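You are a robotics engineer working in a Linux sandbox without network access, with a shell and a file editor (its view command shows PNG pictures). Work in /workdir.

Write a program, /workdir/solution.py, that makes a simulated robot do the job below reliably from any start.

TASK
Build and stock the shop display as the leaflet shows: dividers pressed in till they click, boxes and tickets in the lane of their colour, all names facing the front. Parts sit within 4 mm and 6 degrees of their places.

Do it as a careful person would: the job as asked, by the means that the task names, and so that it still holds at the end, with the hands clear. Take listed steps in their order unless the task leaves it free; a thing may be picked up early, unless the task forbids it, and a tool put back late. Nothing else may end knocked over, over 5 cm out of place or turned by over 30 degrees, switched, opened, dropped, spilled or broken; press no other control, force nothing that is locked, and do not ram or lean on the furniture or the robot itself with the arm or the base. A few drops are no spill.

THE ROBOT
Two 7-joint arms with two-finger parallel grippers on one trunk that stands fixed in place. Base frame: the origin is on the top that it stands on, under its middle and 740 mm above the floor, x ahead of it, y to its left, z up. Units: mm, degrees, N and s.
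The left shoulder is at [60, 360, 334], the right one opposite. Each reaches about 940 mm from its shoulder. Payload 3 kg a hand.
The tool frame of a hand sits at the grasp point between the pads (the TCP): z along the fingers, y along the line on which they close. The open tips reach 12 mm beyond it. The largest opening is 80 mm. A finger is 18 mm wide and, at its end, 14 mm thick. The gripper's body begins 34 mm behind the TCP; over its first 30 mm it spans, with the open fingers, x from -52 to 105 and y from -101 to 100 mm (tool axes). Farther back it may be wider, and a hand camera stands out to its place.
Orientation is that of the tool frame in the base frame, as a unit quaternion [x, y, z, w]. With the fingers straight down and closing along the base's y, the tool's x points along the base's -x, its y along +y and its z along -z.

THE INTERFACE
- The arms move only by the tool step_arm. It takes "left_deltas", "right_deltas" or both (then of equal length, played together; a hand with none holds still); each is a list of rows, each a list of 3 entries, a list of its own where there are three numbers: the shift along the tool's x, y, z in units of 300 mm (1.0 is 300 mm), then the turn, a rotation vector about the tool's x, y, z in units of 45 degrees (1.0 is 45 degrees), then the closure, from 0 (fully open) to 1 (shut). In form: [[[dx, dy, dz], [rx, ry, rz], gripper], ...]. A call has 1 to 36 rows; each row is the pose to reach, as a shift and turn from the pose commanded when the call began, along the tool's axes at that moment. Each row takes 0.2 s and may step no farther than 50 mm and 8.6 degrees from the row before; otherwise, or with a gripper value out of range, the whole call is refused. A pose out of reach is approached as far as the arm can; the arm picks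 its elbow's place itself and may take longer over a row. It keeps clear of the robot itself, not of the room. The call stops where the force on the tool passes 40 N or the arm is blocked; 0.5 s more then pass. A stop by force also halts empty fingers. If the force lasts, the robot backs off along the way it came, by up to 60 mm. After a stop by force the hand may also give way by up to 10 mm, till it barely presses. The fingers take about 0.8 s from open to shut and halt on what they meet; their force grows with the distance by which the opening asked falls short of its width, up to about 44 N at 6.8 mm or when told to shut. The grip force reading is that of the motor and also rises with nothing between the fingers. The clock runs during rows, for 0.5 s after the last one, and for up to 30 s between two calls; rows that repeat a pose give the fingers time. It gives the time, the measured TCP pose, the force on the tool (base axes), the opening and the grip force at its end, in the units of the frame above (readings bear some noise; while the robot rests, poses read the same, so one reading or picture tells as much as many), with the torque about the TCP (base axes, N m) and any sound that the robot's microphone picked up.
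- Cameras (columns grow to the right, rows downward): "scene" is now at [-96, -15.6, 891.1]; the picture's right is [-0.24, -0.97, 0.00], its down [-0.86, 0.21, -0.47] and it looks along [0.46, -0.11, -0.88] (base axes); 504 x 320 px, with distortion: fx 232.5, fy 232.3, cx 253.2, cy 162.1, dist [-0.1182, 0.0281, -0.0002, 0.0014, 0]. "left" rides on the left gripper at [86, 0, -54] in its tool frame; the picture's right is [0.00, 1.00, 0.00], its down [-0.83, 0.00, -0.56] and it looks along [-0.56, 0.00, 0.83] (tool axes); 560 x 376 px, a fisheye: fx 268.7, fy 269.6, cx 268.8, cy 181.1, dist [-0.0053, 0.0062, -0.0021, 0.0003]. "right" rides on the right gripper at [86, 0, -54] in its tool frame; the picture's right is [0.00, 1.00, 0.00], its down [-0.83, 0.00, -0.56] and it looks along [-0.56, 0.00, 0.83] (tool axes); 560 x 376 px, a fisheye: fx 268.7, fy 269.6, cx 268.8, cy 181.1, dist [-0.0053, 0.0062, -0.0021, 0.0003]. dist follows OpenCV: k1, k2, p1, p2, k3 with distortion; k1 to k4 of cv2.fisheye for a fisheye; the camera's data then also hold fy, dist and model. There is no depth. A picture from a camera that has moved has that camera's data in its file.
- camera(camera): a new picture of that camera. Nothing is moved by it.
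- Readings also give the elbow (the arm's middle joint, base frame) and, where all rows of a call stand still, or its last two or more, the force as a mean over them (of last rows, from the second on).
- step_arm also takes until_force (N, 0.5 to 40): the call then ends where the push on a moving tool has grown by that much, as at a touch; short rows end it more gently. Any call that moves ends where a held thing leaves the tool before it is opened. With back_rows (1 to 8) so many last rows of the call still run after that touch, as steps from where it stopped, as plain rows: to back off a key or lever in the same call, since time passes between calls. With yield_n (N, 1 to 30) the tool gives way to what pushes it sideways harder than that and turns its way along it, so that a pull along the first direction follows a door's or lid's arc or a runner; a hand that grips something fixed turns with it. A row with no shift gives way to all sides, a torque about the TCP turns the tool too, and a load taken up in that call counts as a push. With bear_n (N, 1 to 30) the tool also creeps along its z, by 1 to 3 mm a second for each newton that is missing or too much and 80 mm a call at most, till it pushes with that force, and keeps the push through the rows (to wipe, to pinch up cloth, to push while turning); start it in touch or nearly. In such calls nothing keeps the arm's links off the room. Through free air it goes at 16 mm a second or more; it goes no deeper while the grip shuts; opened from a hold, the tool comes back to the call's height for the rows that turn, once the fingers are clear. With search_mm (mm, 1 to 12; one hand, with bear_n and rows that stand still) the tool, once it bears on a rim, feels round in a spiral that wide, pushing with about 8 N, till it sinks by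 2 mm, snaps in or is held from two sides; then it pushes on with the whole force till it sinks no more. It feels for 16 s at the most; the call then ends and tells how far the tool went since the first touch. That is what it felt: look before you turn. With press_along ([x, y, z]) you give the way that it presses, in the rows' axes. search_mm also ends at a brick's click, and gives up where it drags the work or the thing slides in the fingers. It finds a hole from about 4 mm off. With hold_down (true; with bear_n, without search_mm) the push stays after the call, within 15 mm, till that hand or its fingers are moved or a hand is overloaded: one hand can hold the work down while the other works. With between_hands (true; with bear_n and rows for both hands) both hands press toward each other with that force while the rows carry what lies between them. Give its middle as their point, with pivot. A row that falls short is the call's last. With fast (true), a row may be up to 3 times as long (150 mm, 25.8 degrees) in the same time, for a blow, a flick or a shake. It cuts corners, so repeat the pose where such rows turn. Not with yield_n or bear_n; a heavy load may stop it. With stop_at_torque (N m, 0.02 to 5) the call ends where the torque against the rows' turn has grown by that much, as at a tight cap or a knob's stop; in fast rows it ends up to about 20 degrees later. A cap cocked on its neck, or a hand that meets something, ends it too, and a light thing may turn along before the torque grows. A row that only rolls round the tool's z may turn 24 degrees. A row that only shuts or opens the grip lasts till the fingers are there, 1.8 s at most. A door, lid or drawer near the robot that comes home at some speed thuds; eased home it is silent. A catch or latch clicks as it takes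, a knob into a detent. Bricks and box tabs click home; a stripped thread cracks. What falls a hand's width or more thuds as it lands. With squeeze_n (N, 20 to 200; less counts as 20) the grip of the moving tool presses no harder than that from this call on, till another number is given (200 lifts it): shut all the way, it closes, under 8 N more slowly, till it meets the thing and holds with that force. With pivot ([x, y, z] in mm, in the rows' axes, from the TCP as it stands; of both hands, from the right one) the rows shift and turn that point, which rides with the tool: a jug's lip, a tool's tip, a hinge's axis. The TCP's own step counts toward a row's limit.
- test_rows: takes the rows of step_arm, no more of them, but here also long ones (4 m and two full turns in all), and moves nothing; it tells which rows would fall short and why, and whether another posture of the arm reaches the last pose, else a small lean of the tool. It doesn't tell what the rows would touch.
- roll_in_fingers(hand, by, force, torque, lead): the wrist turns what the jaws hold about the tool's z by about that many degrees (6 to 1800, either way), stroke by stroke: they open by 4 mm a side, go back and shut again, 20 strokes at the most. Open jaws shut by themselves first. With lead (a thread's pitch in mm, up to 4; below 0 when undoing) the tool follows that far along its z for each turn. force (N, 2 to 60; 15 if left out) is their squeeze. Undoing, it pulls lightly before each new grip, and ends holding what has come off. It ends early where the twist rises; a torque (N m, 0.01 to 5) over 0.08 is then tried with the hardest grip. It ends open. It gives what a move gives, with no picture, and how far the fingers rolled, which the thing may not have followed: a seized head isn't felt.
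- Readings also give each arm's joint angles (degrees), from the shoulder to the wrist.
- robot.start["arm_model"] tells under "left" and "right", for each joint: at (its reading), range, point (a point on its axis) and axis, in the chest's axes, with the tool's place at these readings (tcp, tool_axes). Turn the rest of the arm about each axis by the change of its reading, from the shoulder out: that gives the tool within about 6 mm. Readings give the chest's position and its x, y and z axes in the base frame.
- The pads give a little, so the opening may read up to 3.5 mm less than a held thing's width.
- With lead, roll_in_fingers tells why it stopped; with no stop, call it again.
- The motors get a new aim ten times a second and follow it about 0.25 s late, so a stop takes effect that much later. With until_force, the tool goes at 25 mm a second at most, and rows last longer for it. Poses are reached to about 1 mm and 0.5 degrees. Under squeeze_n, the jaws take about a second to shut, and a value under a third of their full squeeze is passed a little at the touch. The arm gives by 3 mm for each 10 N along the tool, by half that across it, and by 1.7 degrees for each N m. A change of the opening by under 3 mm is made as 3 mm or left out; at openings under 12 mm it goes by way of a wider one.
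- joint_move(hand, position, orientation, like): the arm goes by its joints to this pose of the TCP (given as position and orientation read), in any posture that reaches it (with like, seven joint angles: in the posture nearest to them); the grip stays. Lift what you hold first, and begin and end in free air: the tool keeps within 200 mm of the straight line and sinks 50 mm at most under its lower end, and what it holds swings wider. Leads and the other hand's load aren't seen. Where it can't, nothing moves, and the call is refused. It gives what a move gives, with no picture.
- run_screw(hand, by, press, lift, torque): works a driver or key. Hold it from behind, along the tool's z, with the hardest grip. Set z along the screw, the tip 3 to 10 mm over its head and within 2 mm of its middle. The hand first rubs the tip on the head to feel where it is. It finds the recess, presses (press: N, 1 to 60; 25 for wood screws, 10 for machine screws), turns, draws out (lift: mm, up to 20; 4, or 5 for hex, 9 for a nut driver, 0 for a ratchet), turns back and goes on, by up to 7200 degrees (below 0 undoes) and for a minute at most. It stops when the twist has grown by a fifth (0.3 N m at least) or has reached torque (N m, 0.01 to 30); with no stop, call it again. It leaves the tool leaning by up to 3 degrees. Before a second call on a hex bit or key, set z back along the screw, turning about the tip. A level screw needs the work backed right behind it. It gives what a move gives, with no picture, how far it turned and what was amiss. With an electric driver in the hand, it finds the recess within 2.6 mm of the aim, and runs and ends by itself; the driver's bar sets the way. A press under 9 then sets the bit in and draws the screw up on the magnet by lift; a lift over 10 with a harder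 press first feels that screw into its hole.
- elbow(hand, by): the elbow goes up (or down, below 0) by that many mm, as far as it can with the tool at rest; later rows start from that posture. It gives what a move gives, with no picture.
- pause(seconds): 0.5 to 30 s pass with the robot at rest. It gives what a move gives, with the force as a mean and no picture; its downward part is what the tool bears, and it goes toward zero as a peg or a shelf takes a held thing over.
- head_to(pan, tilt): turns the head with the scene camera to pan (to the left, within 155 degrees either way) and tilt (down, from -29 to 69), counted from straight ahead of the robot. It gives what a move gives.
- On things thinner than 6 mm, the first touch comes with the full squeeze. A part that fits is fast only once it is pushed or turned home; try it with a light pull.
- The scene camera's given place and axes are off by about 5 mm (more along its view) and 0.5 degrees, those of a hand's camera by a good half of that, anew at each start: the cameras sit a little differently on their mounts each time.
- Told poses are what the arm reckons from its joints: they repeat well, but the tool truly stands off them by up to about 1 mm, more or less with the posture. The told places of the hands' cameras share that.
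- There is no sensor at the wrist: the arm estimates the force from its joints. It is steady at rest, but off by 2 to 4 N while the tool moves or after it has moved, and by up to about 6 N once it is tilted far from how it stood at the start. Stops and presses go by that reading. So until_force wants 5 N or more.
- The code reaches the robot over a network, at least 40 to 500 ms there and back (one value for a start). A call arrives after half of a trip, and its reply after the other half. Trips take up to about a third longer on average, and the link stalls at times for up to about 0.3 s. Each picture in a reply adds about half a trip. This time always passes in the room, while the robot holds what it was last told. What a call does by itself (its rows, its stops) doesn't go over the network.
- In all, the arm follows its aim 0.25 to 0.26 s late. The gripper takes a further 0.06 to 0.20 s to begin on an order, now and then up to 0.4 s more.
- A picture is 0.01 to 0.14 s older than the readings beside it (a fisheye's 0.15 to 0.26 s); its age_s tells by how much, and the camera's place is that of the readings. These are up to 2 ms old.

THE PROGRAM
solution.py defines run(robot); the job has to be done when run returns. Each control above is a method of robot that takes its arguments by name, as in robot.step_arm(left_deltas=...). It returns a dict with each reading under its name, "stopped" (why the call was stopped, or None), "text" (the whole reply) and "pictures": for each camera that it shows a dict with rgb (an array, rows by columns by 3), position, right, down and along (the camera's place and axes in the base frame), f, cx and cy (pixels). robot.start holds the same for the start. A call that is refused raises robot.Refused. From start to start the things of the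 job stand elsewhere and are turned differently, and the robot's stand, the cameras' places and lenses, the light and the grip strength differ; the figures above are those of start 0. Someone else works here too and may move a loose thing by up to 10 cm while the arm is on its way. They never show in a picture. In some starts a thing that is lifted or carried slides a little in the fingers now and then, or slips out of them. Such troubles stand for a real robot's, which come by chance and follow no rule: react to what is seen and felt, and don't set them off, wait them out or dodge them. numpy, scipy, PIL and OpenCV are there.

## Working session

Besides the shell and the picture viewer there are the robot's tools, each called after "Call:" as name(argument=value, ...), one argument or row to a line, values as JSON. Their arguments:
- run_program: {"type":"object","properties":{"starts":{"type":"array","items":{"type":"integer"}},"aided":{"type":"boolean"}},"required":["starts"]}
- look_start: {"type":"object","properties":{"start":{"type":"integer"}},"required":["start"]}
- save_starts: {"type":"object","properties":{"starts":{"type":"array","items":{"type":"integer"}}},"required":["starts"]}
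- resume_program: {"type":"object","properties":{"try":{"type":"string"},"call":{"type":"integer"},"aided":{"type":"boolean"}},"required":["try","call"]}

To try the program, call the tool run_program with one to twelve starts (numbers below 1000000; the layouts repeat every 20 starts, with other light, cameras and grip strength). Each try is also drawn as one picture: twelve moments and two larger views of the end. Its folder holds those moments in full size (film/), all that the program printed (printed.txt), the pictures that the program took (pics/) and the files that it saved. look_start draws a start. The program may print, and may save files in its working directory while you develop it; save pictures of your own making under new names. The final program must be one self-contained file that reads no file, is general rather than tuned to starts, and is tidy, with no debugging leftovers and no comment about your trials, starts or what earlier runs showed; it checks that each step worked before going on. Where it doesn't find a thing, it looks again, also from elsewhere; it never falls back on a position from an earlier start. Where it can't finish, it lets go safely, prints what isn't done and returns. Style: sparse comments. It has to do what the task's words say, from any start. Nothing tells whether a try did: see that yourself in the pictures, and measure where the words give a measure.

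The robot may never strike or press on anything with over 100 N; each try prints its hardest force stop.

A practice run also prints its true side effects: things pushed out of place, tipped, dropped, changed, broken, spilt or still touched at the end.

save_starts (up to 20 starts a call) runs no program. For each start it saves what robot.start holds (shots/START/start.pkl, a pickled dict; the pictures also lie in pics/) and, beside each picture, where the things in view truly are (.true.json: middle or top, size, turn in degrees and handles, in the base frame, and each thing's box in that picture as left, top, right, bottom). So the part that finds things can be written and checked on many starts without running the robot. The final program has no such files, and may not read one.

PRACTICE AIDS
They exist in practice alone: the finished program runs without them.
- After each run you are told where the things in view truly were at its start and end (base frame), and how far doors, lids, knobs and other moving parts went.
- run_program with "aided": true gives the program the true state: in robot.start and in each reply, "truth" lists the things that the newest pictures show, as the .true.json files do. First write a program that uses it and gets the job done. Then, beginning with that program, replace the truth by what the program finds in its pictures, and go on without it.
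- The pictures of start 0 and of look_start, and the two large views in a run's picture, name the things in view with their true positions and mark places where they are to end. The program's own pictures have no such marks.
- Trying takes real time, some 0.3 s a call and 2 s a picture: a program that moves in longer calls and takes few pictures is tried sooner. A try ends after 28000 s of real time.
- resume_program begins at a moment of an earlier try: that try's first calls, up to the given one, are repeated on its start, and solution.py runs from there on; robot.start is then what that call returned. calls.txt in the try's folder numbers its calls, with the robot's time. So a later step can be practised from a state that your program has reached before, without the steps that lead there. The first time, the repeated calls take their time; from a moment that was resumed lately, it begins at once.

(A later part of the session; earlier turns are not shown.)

Call:
run_program(
  starts=[80,81,82,83,84,87,71,76],
  aided=true,
)

```text
start 80: the program ran to its end; ended at 6021 s after 3969 calls; force stops 7, the hardest at 40 N; side effects: none; picture: runs/033_start80/film.png
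truly, at the start (base frame, mm): front rail middle [374.0, -271.0, 26.0], turned 94.0 degrees; back panel middle [410.0, -310.0, 85.0], turned -90.0 degrees; teal floss box middle [288.0, 300.0, 45.0], turned -84.0 degrees; teal floss box middle [388.0, 130.0, 45.0], turned -100.0 degrees; teal price ticket middle [203.0, 220.0, 28.0], turned -90.0 degrees; orange plaster box middle [288.0, 215.0, 45.0], turned -20.0 degrees; orange plaster box middle [388.0, 300.0, 45.0], turned -90.0 degrees; orange price ticket middle [203.0, 140.0, 28.0], turned -90.0 degrees; purple cotton bud box middle [288.0, 130.0, 45.0], turned -98.0 degrees; purple cotton bud box middle [388.0, 215.0, 45.0], turned -76.0 degrees; purple price ticket middle [203.0, 300.0, 28.0], turned -90.0 degrees; lane divider middle [233.0, -225.0, 42.0], turned -90.0 degrees; lane divider middle [233.0, -281.0, 42.0], turned -90.0 degrees; lane divider middle [233.0, -337.0, 42.0], turned -90.0 degrees; lane divider middle [233.0, -393.0, 42.0], turned -90.0 degrees; display leaflet middle [564.0, 281.0, 133.0], turned -89.0 degrees
truly, at the end (base frame, mm): front rail middle [232.0, -44.0, 16.0], turned -82.0 degrees; back panel middle [403.0, -309.0, 85.0], turned -91.0 degrees; teal floss box middle [301.0, 26.0, 93.0], turned -133.0 degrees; teal floss box middle [273.0, 16.0, 66.0], turned -83.0 degrees; teal price ticket middle [242.0, 12.0, 28.0], turned -172.0 degrees; orange plaster box middle [276.0, -43.0, 66.0], turned -86.0 degrees; orange plaster box middle [462.0, -44.0, 19.0], turned -94.0 degrees; orange price ticket middle [251.0, -44.0, 27.0], turned -82.0 degrees; purple cotton bud box middle [278.0, -94.0, 66.0], turned -88.0 degrees; purple cotton bud box middle [465.0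, -94.0, 18.0], turned -88.0 degrees; purple price ticket middle [258.0, -92.0, 27.0], turned -82.0 degrees; lane divider middle [296.0, 46.0, 51.0], turned -82.0 degrees; lane divider middle [304.0, -8.0, 52.0], turned -82.0 degrees; lane divider middle [270.0, -188.0, 20.0], turned 77.0 degrees; lane divider middle [225.0, -393.0, 42.0], turned -91.0 degrees
 the rail does not go in.
Trouble with the rail: the rail does not go in.
Trouble with the rail: the rail does not go in.
Trouble with the rail: the rail does not go in.
Trouble with the rail: the rail does not go in.
Trouble with the purple box: the purple box does not sit right.
Trouble with the teal box: stopped in row 4 (left hand): the held thing left the tool.
Trouble with the purple box: the purple box does not sit right.
Trouble with the orange box: the orange box does not sit right.
Trouble with the teal box: the teal box does not go in.
Trouble with the teal box: the teal box does not go in.
Trouble with the teal box: the teal box does not go in.
Trouble with the purple box: no hand can get at it.
Trouble with the orange box: the orange box does not sit right.
Trouble with the teal box: the teal box does not go in.
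Trouble with the orange box: the orange box is not where it was.
Trouble with the teal box: the teal box does not go in.
Trouble with the purple box: no hand can get at it.
Trouble with the orange box: no hand can get at it.
Trouble with the teal box: the teal box does not sit right.
Trouble with the teal box: the teal box is not where it was.
Trouble with the purple box: no hand can get at it.
Trouble with the orange box: the orange box is not where it was.
Trouble with the orange box: the orange box is not where it was.
GAVE UP 3 too many attempts with the purple box failed
Trouble with the panel: the panel does not go in.
Trouble with the panel: the panel does not go in.
Trouble with the panel: the panel does not go in.
Trouble with the panel: the panel does not go in.
Trouble with the panel: the panel does not go in.
Trouble with the panel: the panel does not go in.
Trouble with the panel: the panel does not go in.
GAVE UP 4 too many attempts with the panel failed
Trouble with the teal ticket: stopped in row 28 (right hand): the held thing left the tool.
Trouble with the purple ticket: no free way for the right hand.
Trouble with the purple ticket: no free way for the right hand.
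Trouble with the teal ticket: no free way for the right hand.
Trouble with the purple ticket: no free way for the right hand.
Trouble with the teal ticket: the teal ticket does not sit right.
Trouble with the teal ticket: no hand can get at it.
Trouble with the teal ticket: no hand can get at it.
Trouble with the purple ticket: the purple ticket does not sit right.
GAVE UP 5 too many attempts with the purple ticket failed
The display is built and stocked.

start 81: the program ran to its end; ended at 1283 s after 712 calls; force stops 0; side effects: none; picture: runs/033_start81/film.png
truly, at the start (base frame, mm): front rail middle [324.0, -368.0, 26.0], turned 103.0 degrees; back panel middle [410.0, -260.0, 85.0], turned -90.0 degrees; teal floss box middle [288.0, 350.0, 45.0], turned -84.0 degrees; teal floss box middle [388.0, 180.0, 45.0], turned -100.0 degrees; teal price ticket middle [203.0, 270.0, 28.0], turned -90.0 degrees; orange plaster box middle [288.0, 265.0, 45.0], turned -20.0 degrees; orange plaster box middle [388.0, 350.0, 45.0], turned -90.0 degrees; orange price ticket middle [203.0, 190.0, 28.0], turned -90.0 degrees; purple cotton bud box middle [288.0, 180.0, 45.0], turned -98.0 degrees; purple cotton bud box middle [388.0, 265.0, 45.0], turned -76.0 degrees; purple price ticket middle [203.0, 350.0, 28.0], turned -90.0 degrees; lane divider middle [233.0, -175.0, 42.0], turned -90.0 degrees; lane divider middle [233.0, -231.0, 42.0], turned -90.0 degrees; lane divider middle [233.0, -287.0, 42.0], turned -90.0 degrees; lane divider middle [233.0, -343.0, 42.0], turned -90.0 degrees; display leaflet middle [570.0, 303.0, 133.0], turned -91.0 degrees
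truly, at the end (base frame, mm): front rail middle [258.0, 11.0, 35.0], turned -90.0 degrees; back panel middle [345.0, 10.0, 94.0], turned -90.0 degrees; teal floss box middle [323.0, 64.0, 90.0], turned -90.0 degrees; teal floss box middle [281.0, 63.0, 66.0], turned -90.0 degrees; teal price ticket middle [258.0, 65.0, 41.0], turned -90.0 degrees; orange plaster box middle [282.0, 11.0, 66.0], turned -90.0 degrees; orange plaster box middle [323.0, 10.0, 90.0], turned -90.0 degrees; orange price ticket middle [267.0, 9.0, 49.0], turned -90.0 degrees; purple cotton bud box middle [281.0, -44.0, 66.0], turned -90.0 degrees; purple cotton bud box middle [323.0, -44.0, 90.0], turned -90.0 degrees; purple price ticket middle [257.0, -44.0, 41.0], turned -90.0 degrees; lane divider middle [303.0, 91.0, 51.0], turned -90.0 degrees; lane divider middle [303.0, 37.0, 51.0], turned -90.0 degrees; lane divider middle [303.0, -17.0, 51.0], turned -90.0 degrees; lane divider middle [302.0, -71.0, 51.0], turned -90.0 degrees
Trouble with the orange ticket: the orange ticket does not sit right.
Trouble with the orange ticket: the orange ticket is not where it was.
Trouble with the orange ticket: no hand can get at it.
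Trouble with the orange ticket: no hand can get at it.
Trouble with the orange ticket: no hand can get at it.
GAVE UP 5 too many attempts with the orange ticket failed
The display is built and stocked.

start 82: the program ran to its end; ended at 1320 s after 721 calls; force stops 0; side effects: none; picture: runs/033_start82/film.png
truly, at the start (base frame, mm): front rail middle [466.0, -70.0, 11.0], turned -76.0 degrees; back panel middle [410.0, -310.0, 85.0], turned -90.0 degrees; teal floss box middle [288.0, 300.0, 45.0], turned -84.0 degrees; teal floss box middle [388.0, 130.0, 45.0], turned -100.0 degrees; teal price ticket middle [203.0, 220.0, 28.0], turned -90.0 degrees; orange plaster box middle [288.0, 215.0, 45.0], turned -20.0 degrees; orange plaster box middle [388.0, 300.0, 45.0], turned -90.0 degrees; orange price ticket middle [203.0, 140.0, 28.0], turned -90.0 degrees; purple cotton bud box middle [291.0, 154.0, 45.0], turned 110.0 degrees; purple cotton bud box middle [407.0, 209.0, 45.0], turned 73.0 degrees; purple price ticket middle [203.0, 300.0, 28.0], turned -90.0 degrees; lane divider middle [233.0, -225.0, 42.0], turned -90.0 degrees; lane divider middle [233.0, -281.0, 42.0], turned -90.0 degrees; lane divider middle [233.0, -337.0, 42.0], turned -90.0 degrees; lane divider middle [233.0, -393.0, 42.0], turned -90.0 degrees; display leaflet middle [566.0, 263.0, 133.0], turned -92.0 degrees
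truly, at the end (base frame, mm): front rail middle [498.0, -133.0, 5.0], turned -81.0 degrees; back panel middle [344.0, -40.0, 94.0], turned -90.0 degrees; teal floss box middle [323.0, 14.0, 90.0], turned -90.0 degrees; teal floss box middle [278.0, 14.0, 66.0], turned -89.0 degrees; teal price ticket middle [237.0, 14.0, 18.0], turned -90.0 degrees; orange plaster box middle [279.0, -42.0, 66.0], turned -90.0 degrees; orange plaster box middle [323.0, -40.0, 90.0], turned -90.0 degrees; orange price ticket middle [237.0, -41.0, 18.0], turned -90.0 degrees; purple cotton bud box middle [280.0, -93.0, 66.0], turned -90.0 degrees; purple cotton bud box middle [322.0, -94.0, 90.0], turned -90.0 degrees; purple price ticket middle [222.0, 139.0, 18.0], turned 91.0 degrees; lane divider middle [303.0, 41.0, 51.0], turned -90.0 degrees; lane divider middle [303.0, -13.0, 51.0], turned -90.0 degrees; lane divider middle [303.0, -67.0, 51.0], turned -90.0 degrees; lane divider middle [303.0, -121.0, 51.0], turned -90.0 degrees
Trouble with the rail: the rail is not where it was.
Trouble with the rail: no hand can get at it.
Trouble with the rail: no hand can get at it.
Trouble with the rail: no hand can get at it.
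GAVE UP 1 too many attempts with the rail failed
Trouble with the purple box: stopped in row 12 (left hand): the held thing left the tool.
Trouble with the orange ticket: the orange ticket does not sit right.
Trouble with the teal ticket: the teal ticket does not sit right.
Trouble with the purple ticket: no free way for the right hand.
Trouble with the orange ticket: no hand can get at it.
Trouble with the teal ticket: no hand can get at it.
Trouble with the purple ticket: the purple ticket is not where it was.
Trouble with the orange ticket: no hand can get at it.
Trouble with the teal ticket: no hand can get at it.
Trouble with the orange ticket: no hand can get at it.
Trouble with the teal ticket: no hand can get at it.
Trouble with the purple ticket: no hand can get at it.
GAVE UP 5 too many attempts with the orange ticket failed
The display is built and stocked.

start 83: the program ran to its end; ended at 1229 s after 595 calls; force stops 0; side effects: none; picture: runs/033_start83/film.png
truly, at the start (base frame, mm): front rail middle [399.0, -146.0, 26.0], turned 93.0 degrees; back panel middle [411.0, -360.0, 85.0], turned -90.0 degrees; teal floss box middle [288.0, 250.0, 45.0], turned -84.0 degrees; teal floss box middle [388.0, 80.0, 45.0], turned -100.0 degrees; teal price ticket middle [203.0, 170.0, 28.0], turned -90.0 degrees; orange plaster box middle [288.0, 165.0, 45.0], turned -20.0 degrees; orange plaster box middle [388.0, 250.0, 45.0], turned -90.0 degrees; orange price ticket middle [203.0, 90.0, 28.0], turned -90.0 degrees; purple cotton bud box middle [288.0, 80.0, 45.0], turned -98.0 degrees; purple cotton bud box middle [408.0, 177.0, 45.0], turned 172.0 degrees; purple price ticket middle [203.0, 250.0, 28.0], turned -90.0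 degrees; lane divider middle [233.0, -275.0, 42.0], turned -90.0 degrees; lane divider middle [233.0, -331.0, 42.0], turned -90.0 degrees; lane divider middle [233.0, -387.0, 42.0], turned -90.0 degrees; lane divider middle [233.0, -443.0, 42.0], turned -90.0 degrees; display leaflet middle [562.0, 252.0, 133.0], turned -89.0 degrees
truly, at the end (base frame, mm): front rail middle [258.0, -90.0, 35.0], turned -90.0 degrees; back panel middle [345.0, -90.0, 94.0], turned -90.0 degrees; teal floss box middle [323.0, -37.0, 90.0], turned -90.0 degrees; teal floss box middle [281.0, -37.0, 66.0], turned -90.0 degrees; teal price ticket middle [257.0, -36.0, 41.0], turned -90.0 degrees; orange plaster box middle [280.0, -90.0, 66.0], turned -90.0 degrees; orange plaster box middle [324.0, -91.0, 90.0], turned -90.0 degrees; orange price ticket middle [187.0, 43.0, 29.0], turned 177.0 degrees; purple cotton bud box middle [280.0, -144.0, 66.0], turned -90.0 degrees; purple cotton bud box middle [325.0, -144.0, 90.0], turned -90.0 degrees; purple price ticket middle [257.0, -144.0, 41.0], turned -90.0 degrees; lane divider middle [303.0, -9.0, 51.0], turned -90.0 degrees; lane divider middle [303.0, -63.0, 51.0], turned -90.0 degrees; lane divider middle [303.0, -117.0, 51.0], turned -90.0 degrees; lane divider middle [303.0, -171.0, 51.0], turned -90.0 degrees; display base middle [303.0, -90.0, 34.0], turned -90.0 degrees
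Trouble with the orange ticket: stopped in row 15 (left hand): the held thing left the tool.
Trouble with the orange ticket: no hand can get at it.
Trouble with the orange ticket: no hand can get at it.
Trouble with the orange ticket: no hand can get at it.
GAVE UP 5 too many attempts with the orange ticket failed
The display is built and stocked.

start 84: the program ran to its end; ended at 949 s after 560 calls; force stops 0; side effects: none; picture: runs/033_start84/film.png
truly, at the start (base frame, mm): front rail middle [434.0, -260.0, 26.0], turned -96.0 degrees; back panel middle [460.0, -260.0, 85.0], turned -90.0 degrees; teal floss box middle [338.0, 350.0, 45.0], turned -84.0 degrees; teal floss box middle [438.0, 180.0, 45.0], turned -100.0 degrees; teal price ticket middle [253.0, 270.0, 28.0], turned -90.0 degrees; orange plaster box middle [338.0, 265.0, 45.0], turned -20.0 degrees; orange plaster box middle [455.0, 331.0, 45.0], turned 96.0 degrees; orange price ticket middle [253.0, 190.0, 28.0], turned -90.0 degrees; purple cotton bud box middle [338.0, 180.0, 45.0], turned -98.0 degrees; purple cotton bud box middle [438.0, 265.0, 45.0], turned -76.0 degrees; purple price ticket middle [253.0, 350.0, 28.0], turned -90.0 degrees; lane divider middle [283.0, -175.0, 42.0], turned -90.0 degrees; lane divider middle [283.0, -231.0, 42.0], turned -90.0 degrees; lane divider middle [283.0, -287.0, 42.0], turned -90.0 degrees; lane divider middle [283.0, -343.0, 42.0], turned -90.0 degrees; display leaflet middle [623.0, 340.0, 133.0], turned -90.0 degrees
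truly, at the end (base frame, mm): front rail middle [308.0, 10.0, 35.0], turned -90.0 degrees; back panel middle [395.0, 10.0, 94.0], turned -90.0 degrees; teal floss box middle [373.0, 63.0, 90.0], turned -91.0 degrees; teal floss box middle [330.0, 63.0, 66.0], turned -90.0 degrees; teal price ticket middle [308.0, 64.0, 41.0], turned -90.0 degrees; orange plaster box middle [330.0, 10.0, 66.0], turned -90.0 degrees; orange plaster box middle [373.0, 11.0, 90.0], turned -90.0 degrees; orange price ticket middle [308.0, 10.0, 41.0], turned -90.0 degrees; purple cotton bud box middle [330.0, -43.0, 66.0], turned -90.0 degrees; purple cotton bud box middle [373.0, -44.0, 90.0], turned -90.0 degrees; purple price ticket middle [308.0, -44.0, 41.0], turned -90.0 degrees; lane divider middle [353.0, 91.0, 51.0], turned -90.0 degrees; lane divider middle [353.0, 37.0, 51.0], turned -90.0 degrees; lane divider middle [353.0, -17.0, 51.0], turned -90.0 degrees; lane divider middle [353.0, -71.0, 51.0], turned -90.0 degrees
The display is built and stocked.

start 87: the program ran to its end; ended at 3057 s after 1843 calls; force stops 8, the hardest at 40 N; side effects: none; picture: runs/033_start87/film.png
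truly, at the start (base frame, mm): front rail middle [340.0, -410.0, 26.0], turned -90.0 degrees; back panel middle [410.0, -410.0, 85.0], turned -90.0 degrees; teal floss box middle [288.0, 200.0, 45.0], turned -84.0 degrees; teal floss box middle [388.0, 30.0, 45.0], turned -100.0 degrees; teal price ticket middle [203.0, 120.0, 28.0], turned -90.0 degrees; orange plaster box middle [288.0, 115.0, 45.0], turned -20.0 degrees; orange plaster box middle [394.0, 216.0, 45.0], turned -131.0 degrees; orange price ticket middle [203.0, 40.0, 28.0], turned -90.0 degrees; purple cotton bud box middle [288.0, 30.0, 45.0], turned -98.0 degrees; purple cotton bud box middle [388.0, 115.0, 45.0], turned -76.0 degrees; purple price ticket middle [203.0, 200.0, 28.0], turned -90.0 degrees; lane divider middle [233.0, -325.0, 42.0], turned -90.0 degrees; lane divider middle [233.0, -381.0, 42.0], turned -90.0 degrees; lane divider middle [233.0, -437.0, 42.0], turned -90.0 degrees; lane divider middle [233.0, -493.0, 42.0], turned -90.0 degrees; display leaflet middle [566.0, 143.0, 133.0], turned -88.0 degrees
truly, at the end (base frame, mm): front rail middle [254.0, -141.0, 35.0], turned -90.0 degrees; back panel middle [359.0, -227.0, 62.0], turned -96.0 degrees; teal floss box middle [320.0, -87.0, 90.0], turned -91.0 degrees; teal floss box middle [277.0, -86.0, 66.0], turned -91.0 degrees; teal price ticket middle [202.0, 121.0, 28.0], turned -91.0 degrees; orange plaster box middle [264.0, -141.0, 67.0], turned -90.0 degrees; orange plaster box middle [308.0, -139.0, 80.0], turned -90.0 degrees; orange price ticket middle [178.0, 35.0, 17.0], turned -91.0 degrees; purple cotton bud box middle [264.0, -196.0, 68.0], turned -90.0 degrees; purple cotton bud box middle [304.0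, -193.0, 83.0], turned -90.0 degrees; purple price ticket middle [308.0, 20.0, 11.0], turned 148.0 degrees; lane divider middle [299.0, -60.0, 51.0], turned -90.0 degrees; lane divider middle [299.0, -114.0, 51.0], turned -90.0 degrees; lane divider middle [299.0, -168.0, 51.0], turned -91.0 degrees; lane divider middle [299.0, -222.0, 51.0], turned -90.0 degrees; display base middle [299.0, -141.0, 34.0], turned -90.0 degrees
Trouble with the panel: the panel does not go in.
Trouble with the panel: the panel does not go in.
Trouble with the panel: the panel does not go in.
Trouble with the panel: the panel does not go in.
Trouble with the panel: the panel does not go in.
Trouble with the panel: the panel does not go in.
Trouble with the panel: the panel does not go in.
GAVE UP 4 too many attempts with the panel failed
Trouble with the orange ticket: stopped in row 14 (left hand): the force on the tool passed its limit at 40 N (the readings are from after the stop).
Trouble with the teal ticket: the orange ticket is not where it was.
Trouble with the purple ticket: the left arm fell short.
Trouble with the teal ticket: stopped in row 16 (right hand): the force on the tool passed its limit at 40 N (the readings are from after the stop).
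Trouble with the purple ticket: the purple ticket is not where it was.
Trouble with the teal ticket: stopped in row 16 (right hand): the force on the tool passed its limit at 40 N (the readings are from after the stop).
Trouble with the orange ticket: the fingers missed the orange ticket.
Trouble with the teal ticket: stopped in row 16 (right hand): the force on the tool passed its limit at 40 N (the readings are from after the stop).
Trouble with the orange ticket: no hand can get at it.
Trouble with the teal ticket: the orange ticket is not where it was.
Trouble with the purple ticket: stopped in row 20 (left hand): the force on the tool passed its limit at 40 N (the readings are from after the stop).
Trouble with the purple ticket: the purple ticket is not where it was.
Trouble with the teal ticket: stopped in row 16 (right hand): the force on the tool passed its limit at 40 N (the readings are from after the stop).
Trouble with the orange ticket: the fingers missed the orange ticket.
Trouble with the teal ticket: stopped in row 16 (right hand): the force on the tool passed its limit at 40 N (the readings are from after the stop).
Trouble with the purple ticket: the orange ticket is not where it was.
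Trouble with the orange ticket: stopped in row 18 (left hand): the force on the tool passed its limit at 40 N (the readings are from after the stop).
GAVE UP 5 too many attempts with the teal ticket failed
The display is built and stocked.

start 71: the program ran to its end; ended at 1030 s after 636 calls; force stops 0; side effects: none; picture: runs/033_start71/film.png
truly, at the start (base frame, mm): front rail middle [337.0, -267.0, 26.0], turned -173.0 degrees; back panel middle [461.0, -410.0, 85.0], turned -90.0 degrees; teal floss box middle [338.0, 200.0, 45.0], turned -84.0 degrees; teal floss box middle [438.0, 30.0, 45.0], turned -100.0 degrees; teal price ticket middle [253.0, 120.0, 28.0], turned -90.0 degrees; orange plaster box middle [338.0, 115.0, 45.0], turned -20.0 degrees; orange plaster box middle [425.0, 217.0, 45.0], turned -169.0 degrees; orange price ticket middle [253.0, 40.0, 28.0], turned -90.0 degrees; purple cotton bud box middle [351.0, 51.0, 45.0], turned -80.0 degrees; purple cotton bud box middle [438.0, 115.0, 45.0], turned -76.0 degrees; purple price ticket middle [253.0, 200.0, 28.0], turned -90.0 degrees; lane divider middle [283.0, -325.0, 42.0], turned -90.0 degrees; lane divider middle [283.0, -381.0, 42.0], turned -90.0 degrees; lane divider middle [283.0, -437.0, 42.0], turned -90.0 degrees; lane divider middle [283.0, -493.0, 42.0], turned -90.0 degrees; display leaflet middle [617.0, 183.0, 133.0], turned -91.0 degrees
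truly, at the end (base frame, mm): front rail middle [308.0, -140.0, 35.0], turned -90.0 degrees; back panel middle [395.0, -140.0, 94.0], turned -90.0 degrees; teal floss box middle [375.0, -85.0, 90.0], turned -90.0 degrees; teal floss box middle [331.0, -84.0, 66.0], turned -90.0 degrees; teal price ticket middle [308.0, -86.0, 41.0], turned -90.0 degrees; orange plaster box middle [330.0, -138.0, 66.0], turned -90.0 degrees; orange plaster box middle [374.0, -140.0, 90.0], turned -90.0 degrees; orange price ticket middle [307.0, -140.0, 41.0], turned -90.0 degrees; purple cotton bud box middle [331.0, -192.0, 66.0], turned -90.0 degrees; purple cotton bud box middle [374.0, -194.0, 90.0], turned -90.0 degrees; purple price ticket middle [308.0, -194.0, 41.0], turned -90.0 degrees; lane divider middle [353.0, -59.0, 51.0], turned -90.0 degrees; lane divider middle [353.0, -113.0, 51.0], turned -90.0 degrees; lane divider middle [353.0, -167.0, 51.0], turned -90.0 degrees; lane divider middle [353.0, -221.0, 51.0], turned -90.0 degrees; display base middle [353.0, -140.0, 34.0], turned -90.0 degrees
Trouble with the rail: the rail does not go in.
Trouble with the rail: the rail is not where it was.
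The display is built and stocked.

start 76: the program ran to its end; ended at 1231 s after 742 calls; force stops 1, the hardest at 40 N; side effects: none; picture: runs/033_start76/film.png
truly, at the start (base frame, mm): front rail middle [367.0, -290.0, 26.0], turned -95.0 degrees; back panel middle [461.0, -310.0, 85.0], turned -90.0 degrees; teal floss box middle [338.0, 300.0, 45.0], turned -84.0 degrees; teal floss box middle [447.0, 138.0, 45.0], turned -51.0 degrees; teal price ticket middle [253.0, 220.0, 28.0], turned -90.0 degrees; orange plaster box middle [338.0, 215.0, 45.0], turned -20.0 degrees; orange plaster box middle [457.0, 284.0, 45.0], turned -128.0 degrees; orange price ticket middle [253.0, 140.0, 28.0], turned -90.0 degrees; purple cotton bud box middle [338.0, 130.0, 45.0], turned -98.0 degrees; purple cotton bud box middle [438.0, 215.0, 45.0], turned -76.0 degrees; purple price ticket middle [253.0, 300.0, 28.0], turned -90.0 degrees; lane divider middle [283.0, -225.0, 42.0], turned -90.0 degrees; lane divider middle [283.0, -281.0, 42.0], turned -90.0 degrees; lane divider middle [283.0, -337.0, 42.0], turned -90.0 degrees; lane divider middle [283.0, -393.0, 42.0], turned -90.0 degrees; display leaflet middle [621.0, 268.0, 133.0], turned -91.0 degrees
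truly, at the end (base frame, mm): front rail middle [306.0, -38.0, 35.0], turned -91.0 degrees; back panel middle [395.0, -40.0, 94.0], turned -91.0 degrees; teal floss box middle [373.0, 14.0, 90.0], turned -90.0 degrees; teal floss box middle [331.0, 14.0, 66.0], turned -90.0 degrees; teal price ticket middle [307.0, 15.0, 41.0], turned -91.0 degrees; orange plaster box middle [329.0, -40.0, 66.0], turned -91.0 degrees; orange plaster box middle [374.0, -39.0, 90.0], turned -90.0 degrees; orange price ticket middle [306.0, -38.0, 41.0], turned -91.0 degrees; purple cotton bud box middle [329.0, -93.0, 66.0], turned -90.0 degrees; purple cotton bud box middle [372.0, -94.0, 90.0], turned -91.0 degrees; purple price ticket middle [304.0, -92.0, 41.0], turned 89.0 degrees; lane divider middle [353.0, 42.0, 51.0], turned -91.0 degrees; lane divider middle [352.0, -12.0, 51.0], turned -91.0 degrees; lane divider middle [351.0, -66.0, 51.0], turned -91.0 degrees; lane divider middle [350.0, -120.0, 51.0], turned -91.0 degrees
Trouble with the rail: the right arm fell short.
Trouble with the rail: stopped in row 2 (right hand): the force on the tool passed its limit at 40 N (the readings are from after the stop).
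Trouble with the teal box: stopped in row 9 (right hand): the held thing left the tool.
Trouble with the purple ticket: stopped in row 9 (right hand): the held thing left the tool.
Trouble with the purple ticket: the purple ticket does not sit right.
Trouble with the purple ticket: no hand can get at it.
Trouble with the purple ticket: no hand can get at it.
Trouble with the purple ticket: no hand can get at it.
GAVE UP 5 too many attempts with the purple ticket failed
The display is built and stocked.
```

```bash
cd /workdir; cat dev/n.sh; head -20 runs/033_start80/printed.txt; dev/n.sh 033_start80 0 260 230
```

```text
#!/bin/bash
# n.sh RUN FROM TO [width] : notes between two calls
awk -v a=$2 -v b=$3 '{n=substr($1,2,length($1)-2)+0; if(n>=a&&n<=b)print}' /workdir/runs/$1/notes.txt | grep -v "^\S* \(base\|press\|held\|TEST\)" | sed 's/array(//g; s/\.,/,/g; s/\.\])/]/g; s/  */ /g' | cut -c1-${4:-200}
Trouble with the divider: stopped in row 3 (right hand): the held thing left the tool.
Trouble with the divider: the fingers missed the divider.
Trouble with the divider: the fingers missed the divider.
Trouble with the divider: the fingers missed the divider.
Trouble with the divider: the fingers missed the divider.
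Trouble with the divider: the fingers missed the divider.
Trouble with the divider: the fingers missed the divider.
Trouble with the divider: the divider is not where it was.
Trouble with the divider: the divider does not go in.
Trouble with the divider: the divider does not go in.
Trouble with the divider: the divider does not go in.
Trouble with the divider: the divider does not go in.
Trouble with the divider: the divider does not go in.
Trouble with the divider: the divider does not go in.
Trouble with the divider: the divider does not go in.
Trouble with the divider: the divider does not go in.
Trouble with the divider: the divider does not go in.
Trouble with the divider: the divider does not go in.
Trouble with the divider: the divider does not go in.
Trouble with the divider: the divider does not go in.
[15] calibrate left [303.17 -39.82 9.14] 0.8444507940040707 [-2.71 0.4 -1.91]
[31] stock [('teal box', [288, 301, 45], 6, 0.91, 0.38), ('teal box', [388, 130, 46], -10, 0.85, 0.31), ('orange box', [389, 301, 45], 0, 0.93, 0.57), ('orange box', [288, 216, 45], 70, 0.87, 0.85), ('purple box', [388, 215, 46], 
[45] calibrate right [303.03 -39.83 9.22] 0.8180689450521096 [-0.59 1.91 -3.89]
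[56] WIDE [-46.0, -474.9, 621.0] [31.6, -40.4, -30.9, 163.2, -35.0, 54.4, -92.2]
[63] stock [('panel', [ 410, -310, 87], 0, 0.84, 0.51), ('divider', [ 233, -393, 43], 0, 0.81, 1.15), ('divider', [ 233, -281, 43], 0, 0.79, 0.85), ('divider', [ 233, -225, 43], 0, 0.79, 0.6), ('divider', [ 233, -337, 43], 0, 0.77
[63] STEP ('divider', 'divider', (0, 81.0, 9)) 1
[65] plan [('divider', 'right', [24.0, 0.0, 53.0], 4, [303.0, 41.0, 18.0])] 6
[68] pick divider right [24. 0. 53.] [ 1. 20. -0.] moved [ 0.41 -0.25 0.08] [-0.14 -0.01 0.26] 0.8 134 <err [0.4 0.1 0.7] yaw 0 tilt 0>
[71] grasp divider right 4 4.0 [ 0.5 -3.2 0.8] <err [0.4 0.1 0.7] yaw 0 tilt 0>
[75] hold divider ([-0.7, -0.3, 0.6], [0.0, 1.0, 0.0], 0.85, 37) ([-0.7, -0.4, 0.7], [0.0, 1.0, 0.0], 0.85, 37)
[77] lower divider True -0.3 [ 1.4 0.7 -3.8] heard: snap
[80] confirm divider [-1.33 -0.19 0.06] [-0.5 -0. 0.11] 0.91 130 <err [-0.2 0. 0.2] yaw 0 tilt 0> <err [1.1 0.2 0.1] yaw -0 tilt 0>
[80] STEP ('divider', 'divider', (0, 27.0, 9)) 1
[85] plan [('divider', 'right', [24.0, 0.0, 53.0], 4, [303.0, -13.0, 18.0])] 5
[88] pick divider right [24. 0. 53.] [-0. 30. -0.] moved [ 0.14 -0.41 0.1 ] [-0.39 0.01 -0.14] 0.85 131 <err [-0.1 -0.5 0.8] yaw -0 tilt 0>
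[91] grasp divider right 4 4.0 [ 0.6 0.1 -1.8] <err [-0.1 -0.5 0.8] yaw -0 tilt 0>
[95] hold divider ([1.8, -0.1, -1.9], [-0.0, -2.0, 0.0], 0.59, 15) ([0.9, -0.2, -9.8], [0.0, -3.0, 0.0], 0.74, 27)
[97] lower divider True 8.3 [ 0.1 -0.5 -10.3] heard: snap
[98] lower divider True 6.8 [-1.9 -2.4 0.2] heard: snap
[100] hold divider ([0.6, -0.9, -0.3], [-0.0, -0.0, 0.0], 0.54, 10) ([7.0, -0.9, -18.9], [-0.0, -6.0, 0.0], 0.73, 25)
[102] lower divider True 13.3 [ 1.8 -1. -12.7] heard: snap
[103] lower divider True 12.5 [ 1.2 -1.3 -12.3] heard: snap
[105] hold divider ([1.7, -0.4, -0.8], [-0.0, -1.0, 0.0], 0.69, 21) ([4.9, -0.4, -9.2], [-0.0, -4.0, 0.0], 0.74, 25)
[107] lower divider True 16.1 [ 2.7 0. -11.7] heard: snap
[108] lower divider True 15.5 [ 2.4 0.9 -11.6] heard: snap
[110] hold divider ([1.3, -0.3, -0.6], [-0.0, -1.0, 0.0], 0.64, 16) ([4.7, -0.2, -17.3], [-0.0, -4.0, 0.0], 0.71, 24)
[112] lower divider True 15.4 [ 2. -0.4 -10.1] heard: snap
[113] lower divider True 13.6 [ 1.8 -0.3 -12.1] heard: snap
[114] STOP stopped in row 3 (right hand): the held thing left the tool; the commanded pose is now the measured one
[114] TROUBLE stopped in row 3 (right hand): the held thing left the tool
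[125] stock [('teal box', [388, 130, 46], -10, 0.85, 0.31), ('purple box', [288, 131, 45], -7, 0.9, 0.41), ('orange ticket', [203, 141, 28], 0, 0.78, 0.87), ('divider', [183, -59, 42], 90, 0.51, 0.29)]
[125] STEP ('divider', 'divider', (0, -27.0, 9)) 1
[127] plan [('divider', 'right', [24.0, 0.0, 53.0], 4, [303.0, -67.0, 18.0])] 4
[130] pick divider right [24. 0. 53.] [-12. 19. 90.] moved [-0.08 -1.79 -0. ] [ 0.01 -0.43 0.04] 0.55 100 <err [-125.1 -54.9 -9.5] yaw 83 tilt 0>
[133] grasp divider right 4 0.0 [ 0. -0.8 -1.4] <err [-125.1 -54.9 -9.5] yaw 83 tilt 0>
[134] TROUBLE the fingers missed the divider
[148] stock [('divider', [183, -61, 42], 90, 0.51, 0.29)]
[148] STEP ('divider', 'divider', (0, -81.0, 9)) 1
[153] plan [('divider', 'right', [24.0, 0.0, 53.0], 4, [303.0, -121.0, 18.0])] 5
[156] pick divider right [24. 0. 53.] [-13. 19. 90.] moved [ 0.28 -0.91 -0.02] [ 0.01 -0.36 0.06] 0.58 98 <err [-124.8 -55.8 -9.5] yaw 83 tilt 0>
[159] grasp divider right 4 0.0 [ 1.6 -1.8 1.3] <err [-124.8 -55.8 -9.5] yaw 83 tilt 0>
[160] TROUBLE the fingers missed the divider
[171] stock [('divider', [183, -62, 41], 90, 0.51, 0.29)]
[171] STEP ('divider', 'divider', (0, 27.0, 9)) 2
[178] plan [('divider', 'left', [24.0, 0.0, 53.0], 4, [303.0, -13.0, 18.0])] 11
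[181] pick divider left [24. 0. 53.] [-26. -21. -87.] moved [-1.57 0.18 -0.01] [ 0.01 -2.1 -0.2 ] 0.47 106 <err [-126.4 -55.6 -9.5] yaw 83 tilt 0>
[184] grasp divider left 4 0.0 [-0.5 0.4 -1.1] <err [-126.4 -55.6 -9.5] yaw 83 tilt 0>
[185] TROUBLE the fingers missed the divider
[201] stock [('divider', [182, -62, 41], 90, 0.51, 0.29)]
[201] STEP ('divider', 'divider', (0, -27.0, 9)) 2
[206] plan [('divider', 'right', [24.0, 0.0, 53.0], 4, [303.0, -67.0, 18.0])] 6
[209] pick divider right [24. 0. 53.] [-7. 9. 90.] moved [-0.38 -1.91 0.01] [ 0. -0.75 -0.14] 0.68 137 <err [-126.8 -57.5 -9.5] yaw 83 tilt 0>
[212] grasp divider right 4 0.0 [ 0.2 -1.1 -0.5] <err [-126.8 -57.5 -9.5] yaw 83 tilt 0>
[213] TROUBLE the fingers missed the divider
[224] stock [('divider', [181, -63, 41], 90, 0.51, 0.29)]
[224] STEP ('divider', 'divider', (0, -81.0, 9)) 2
[226] plan [('divider', 'right', [24.0, 0.0, 53.0], 4, [303.0, -121.0, 18.0])] 1
[230] pick divider right [24. 0. 53.] [-7. 8. 90.] moved [-0.09 0.33 0.01] [-0. -0.42 0.11] 0.56 99 <err [-126.8 -57.2 -9.5] yaw 83 tilt 0>
[233] grasp divider right 4 0.0 [ 1.1 -1.6 0.8] <err [-126.8 -57.2 -9.5] yaw 83 tilt 0>
[234] TROUBLE the fingers missed the divider
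[245] stock [('divider', [181, -63, 41], 90, 0.51, 0.29)]
[245] STEP ('divider', 'divider', (0, 27.0, 9)) 3
[250] plan [('divider', 'right', [24.0, 0.0, 53.0], 4, [303.0, -13.0, 18.0])] 6
[253] pick divider right [24. 0. 53.] [-15. 16. 89.] moved [-0.48 1.33 0.01] [-0. -0.33 0.07] 0.58 96 <err [-127.3 -55.8 -9.5] yaw 83 tilt 0>
[256] grasp divider right 4 0.0 [ 2.2 -1.4 -1.2] <err [-127.3 -55.8 -9.5] yaw 83 tilt 0>
[257] TROUBLE the fingers missed the divider
```

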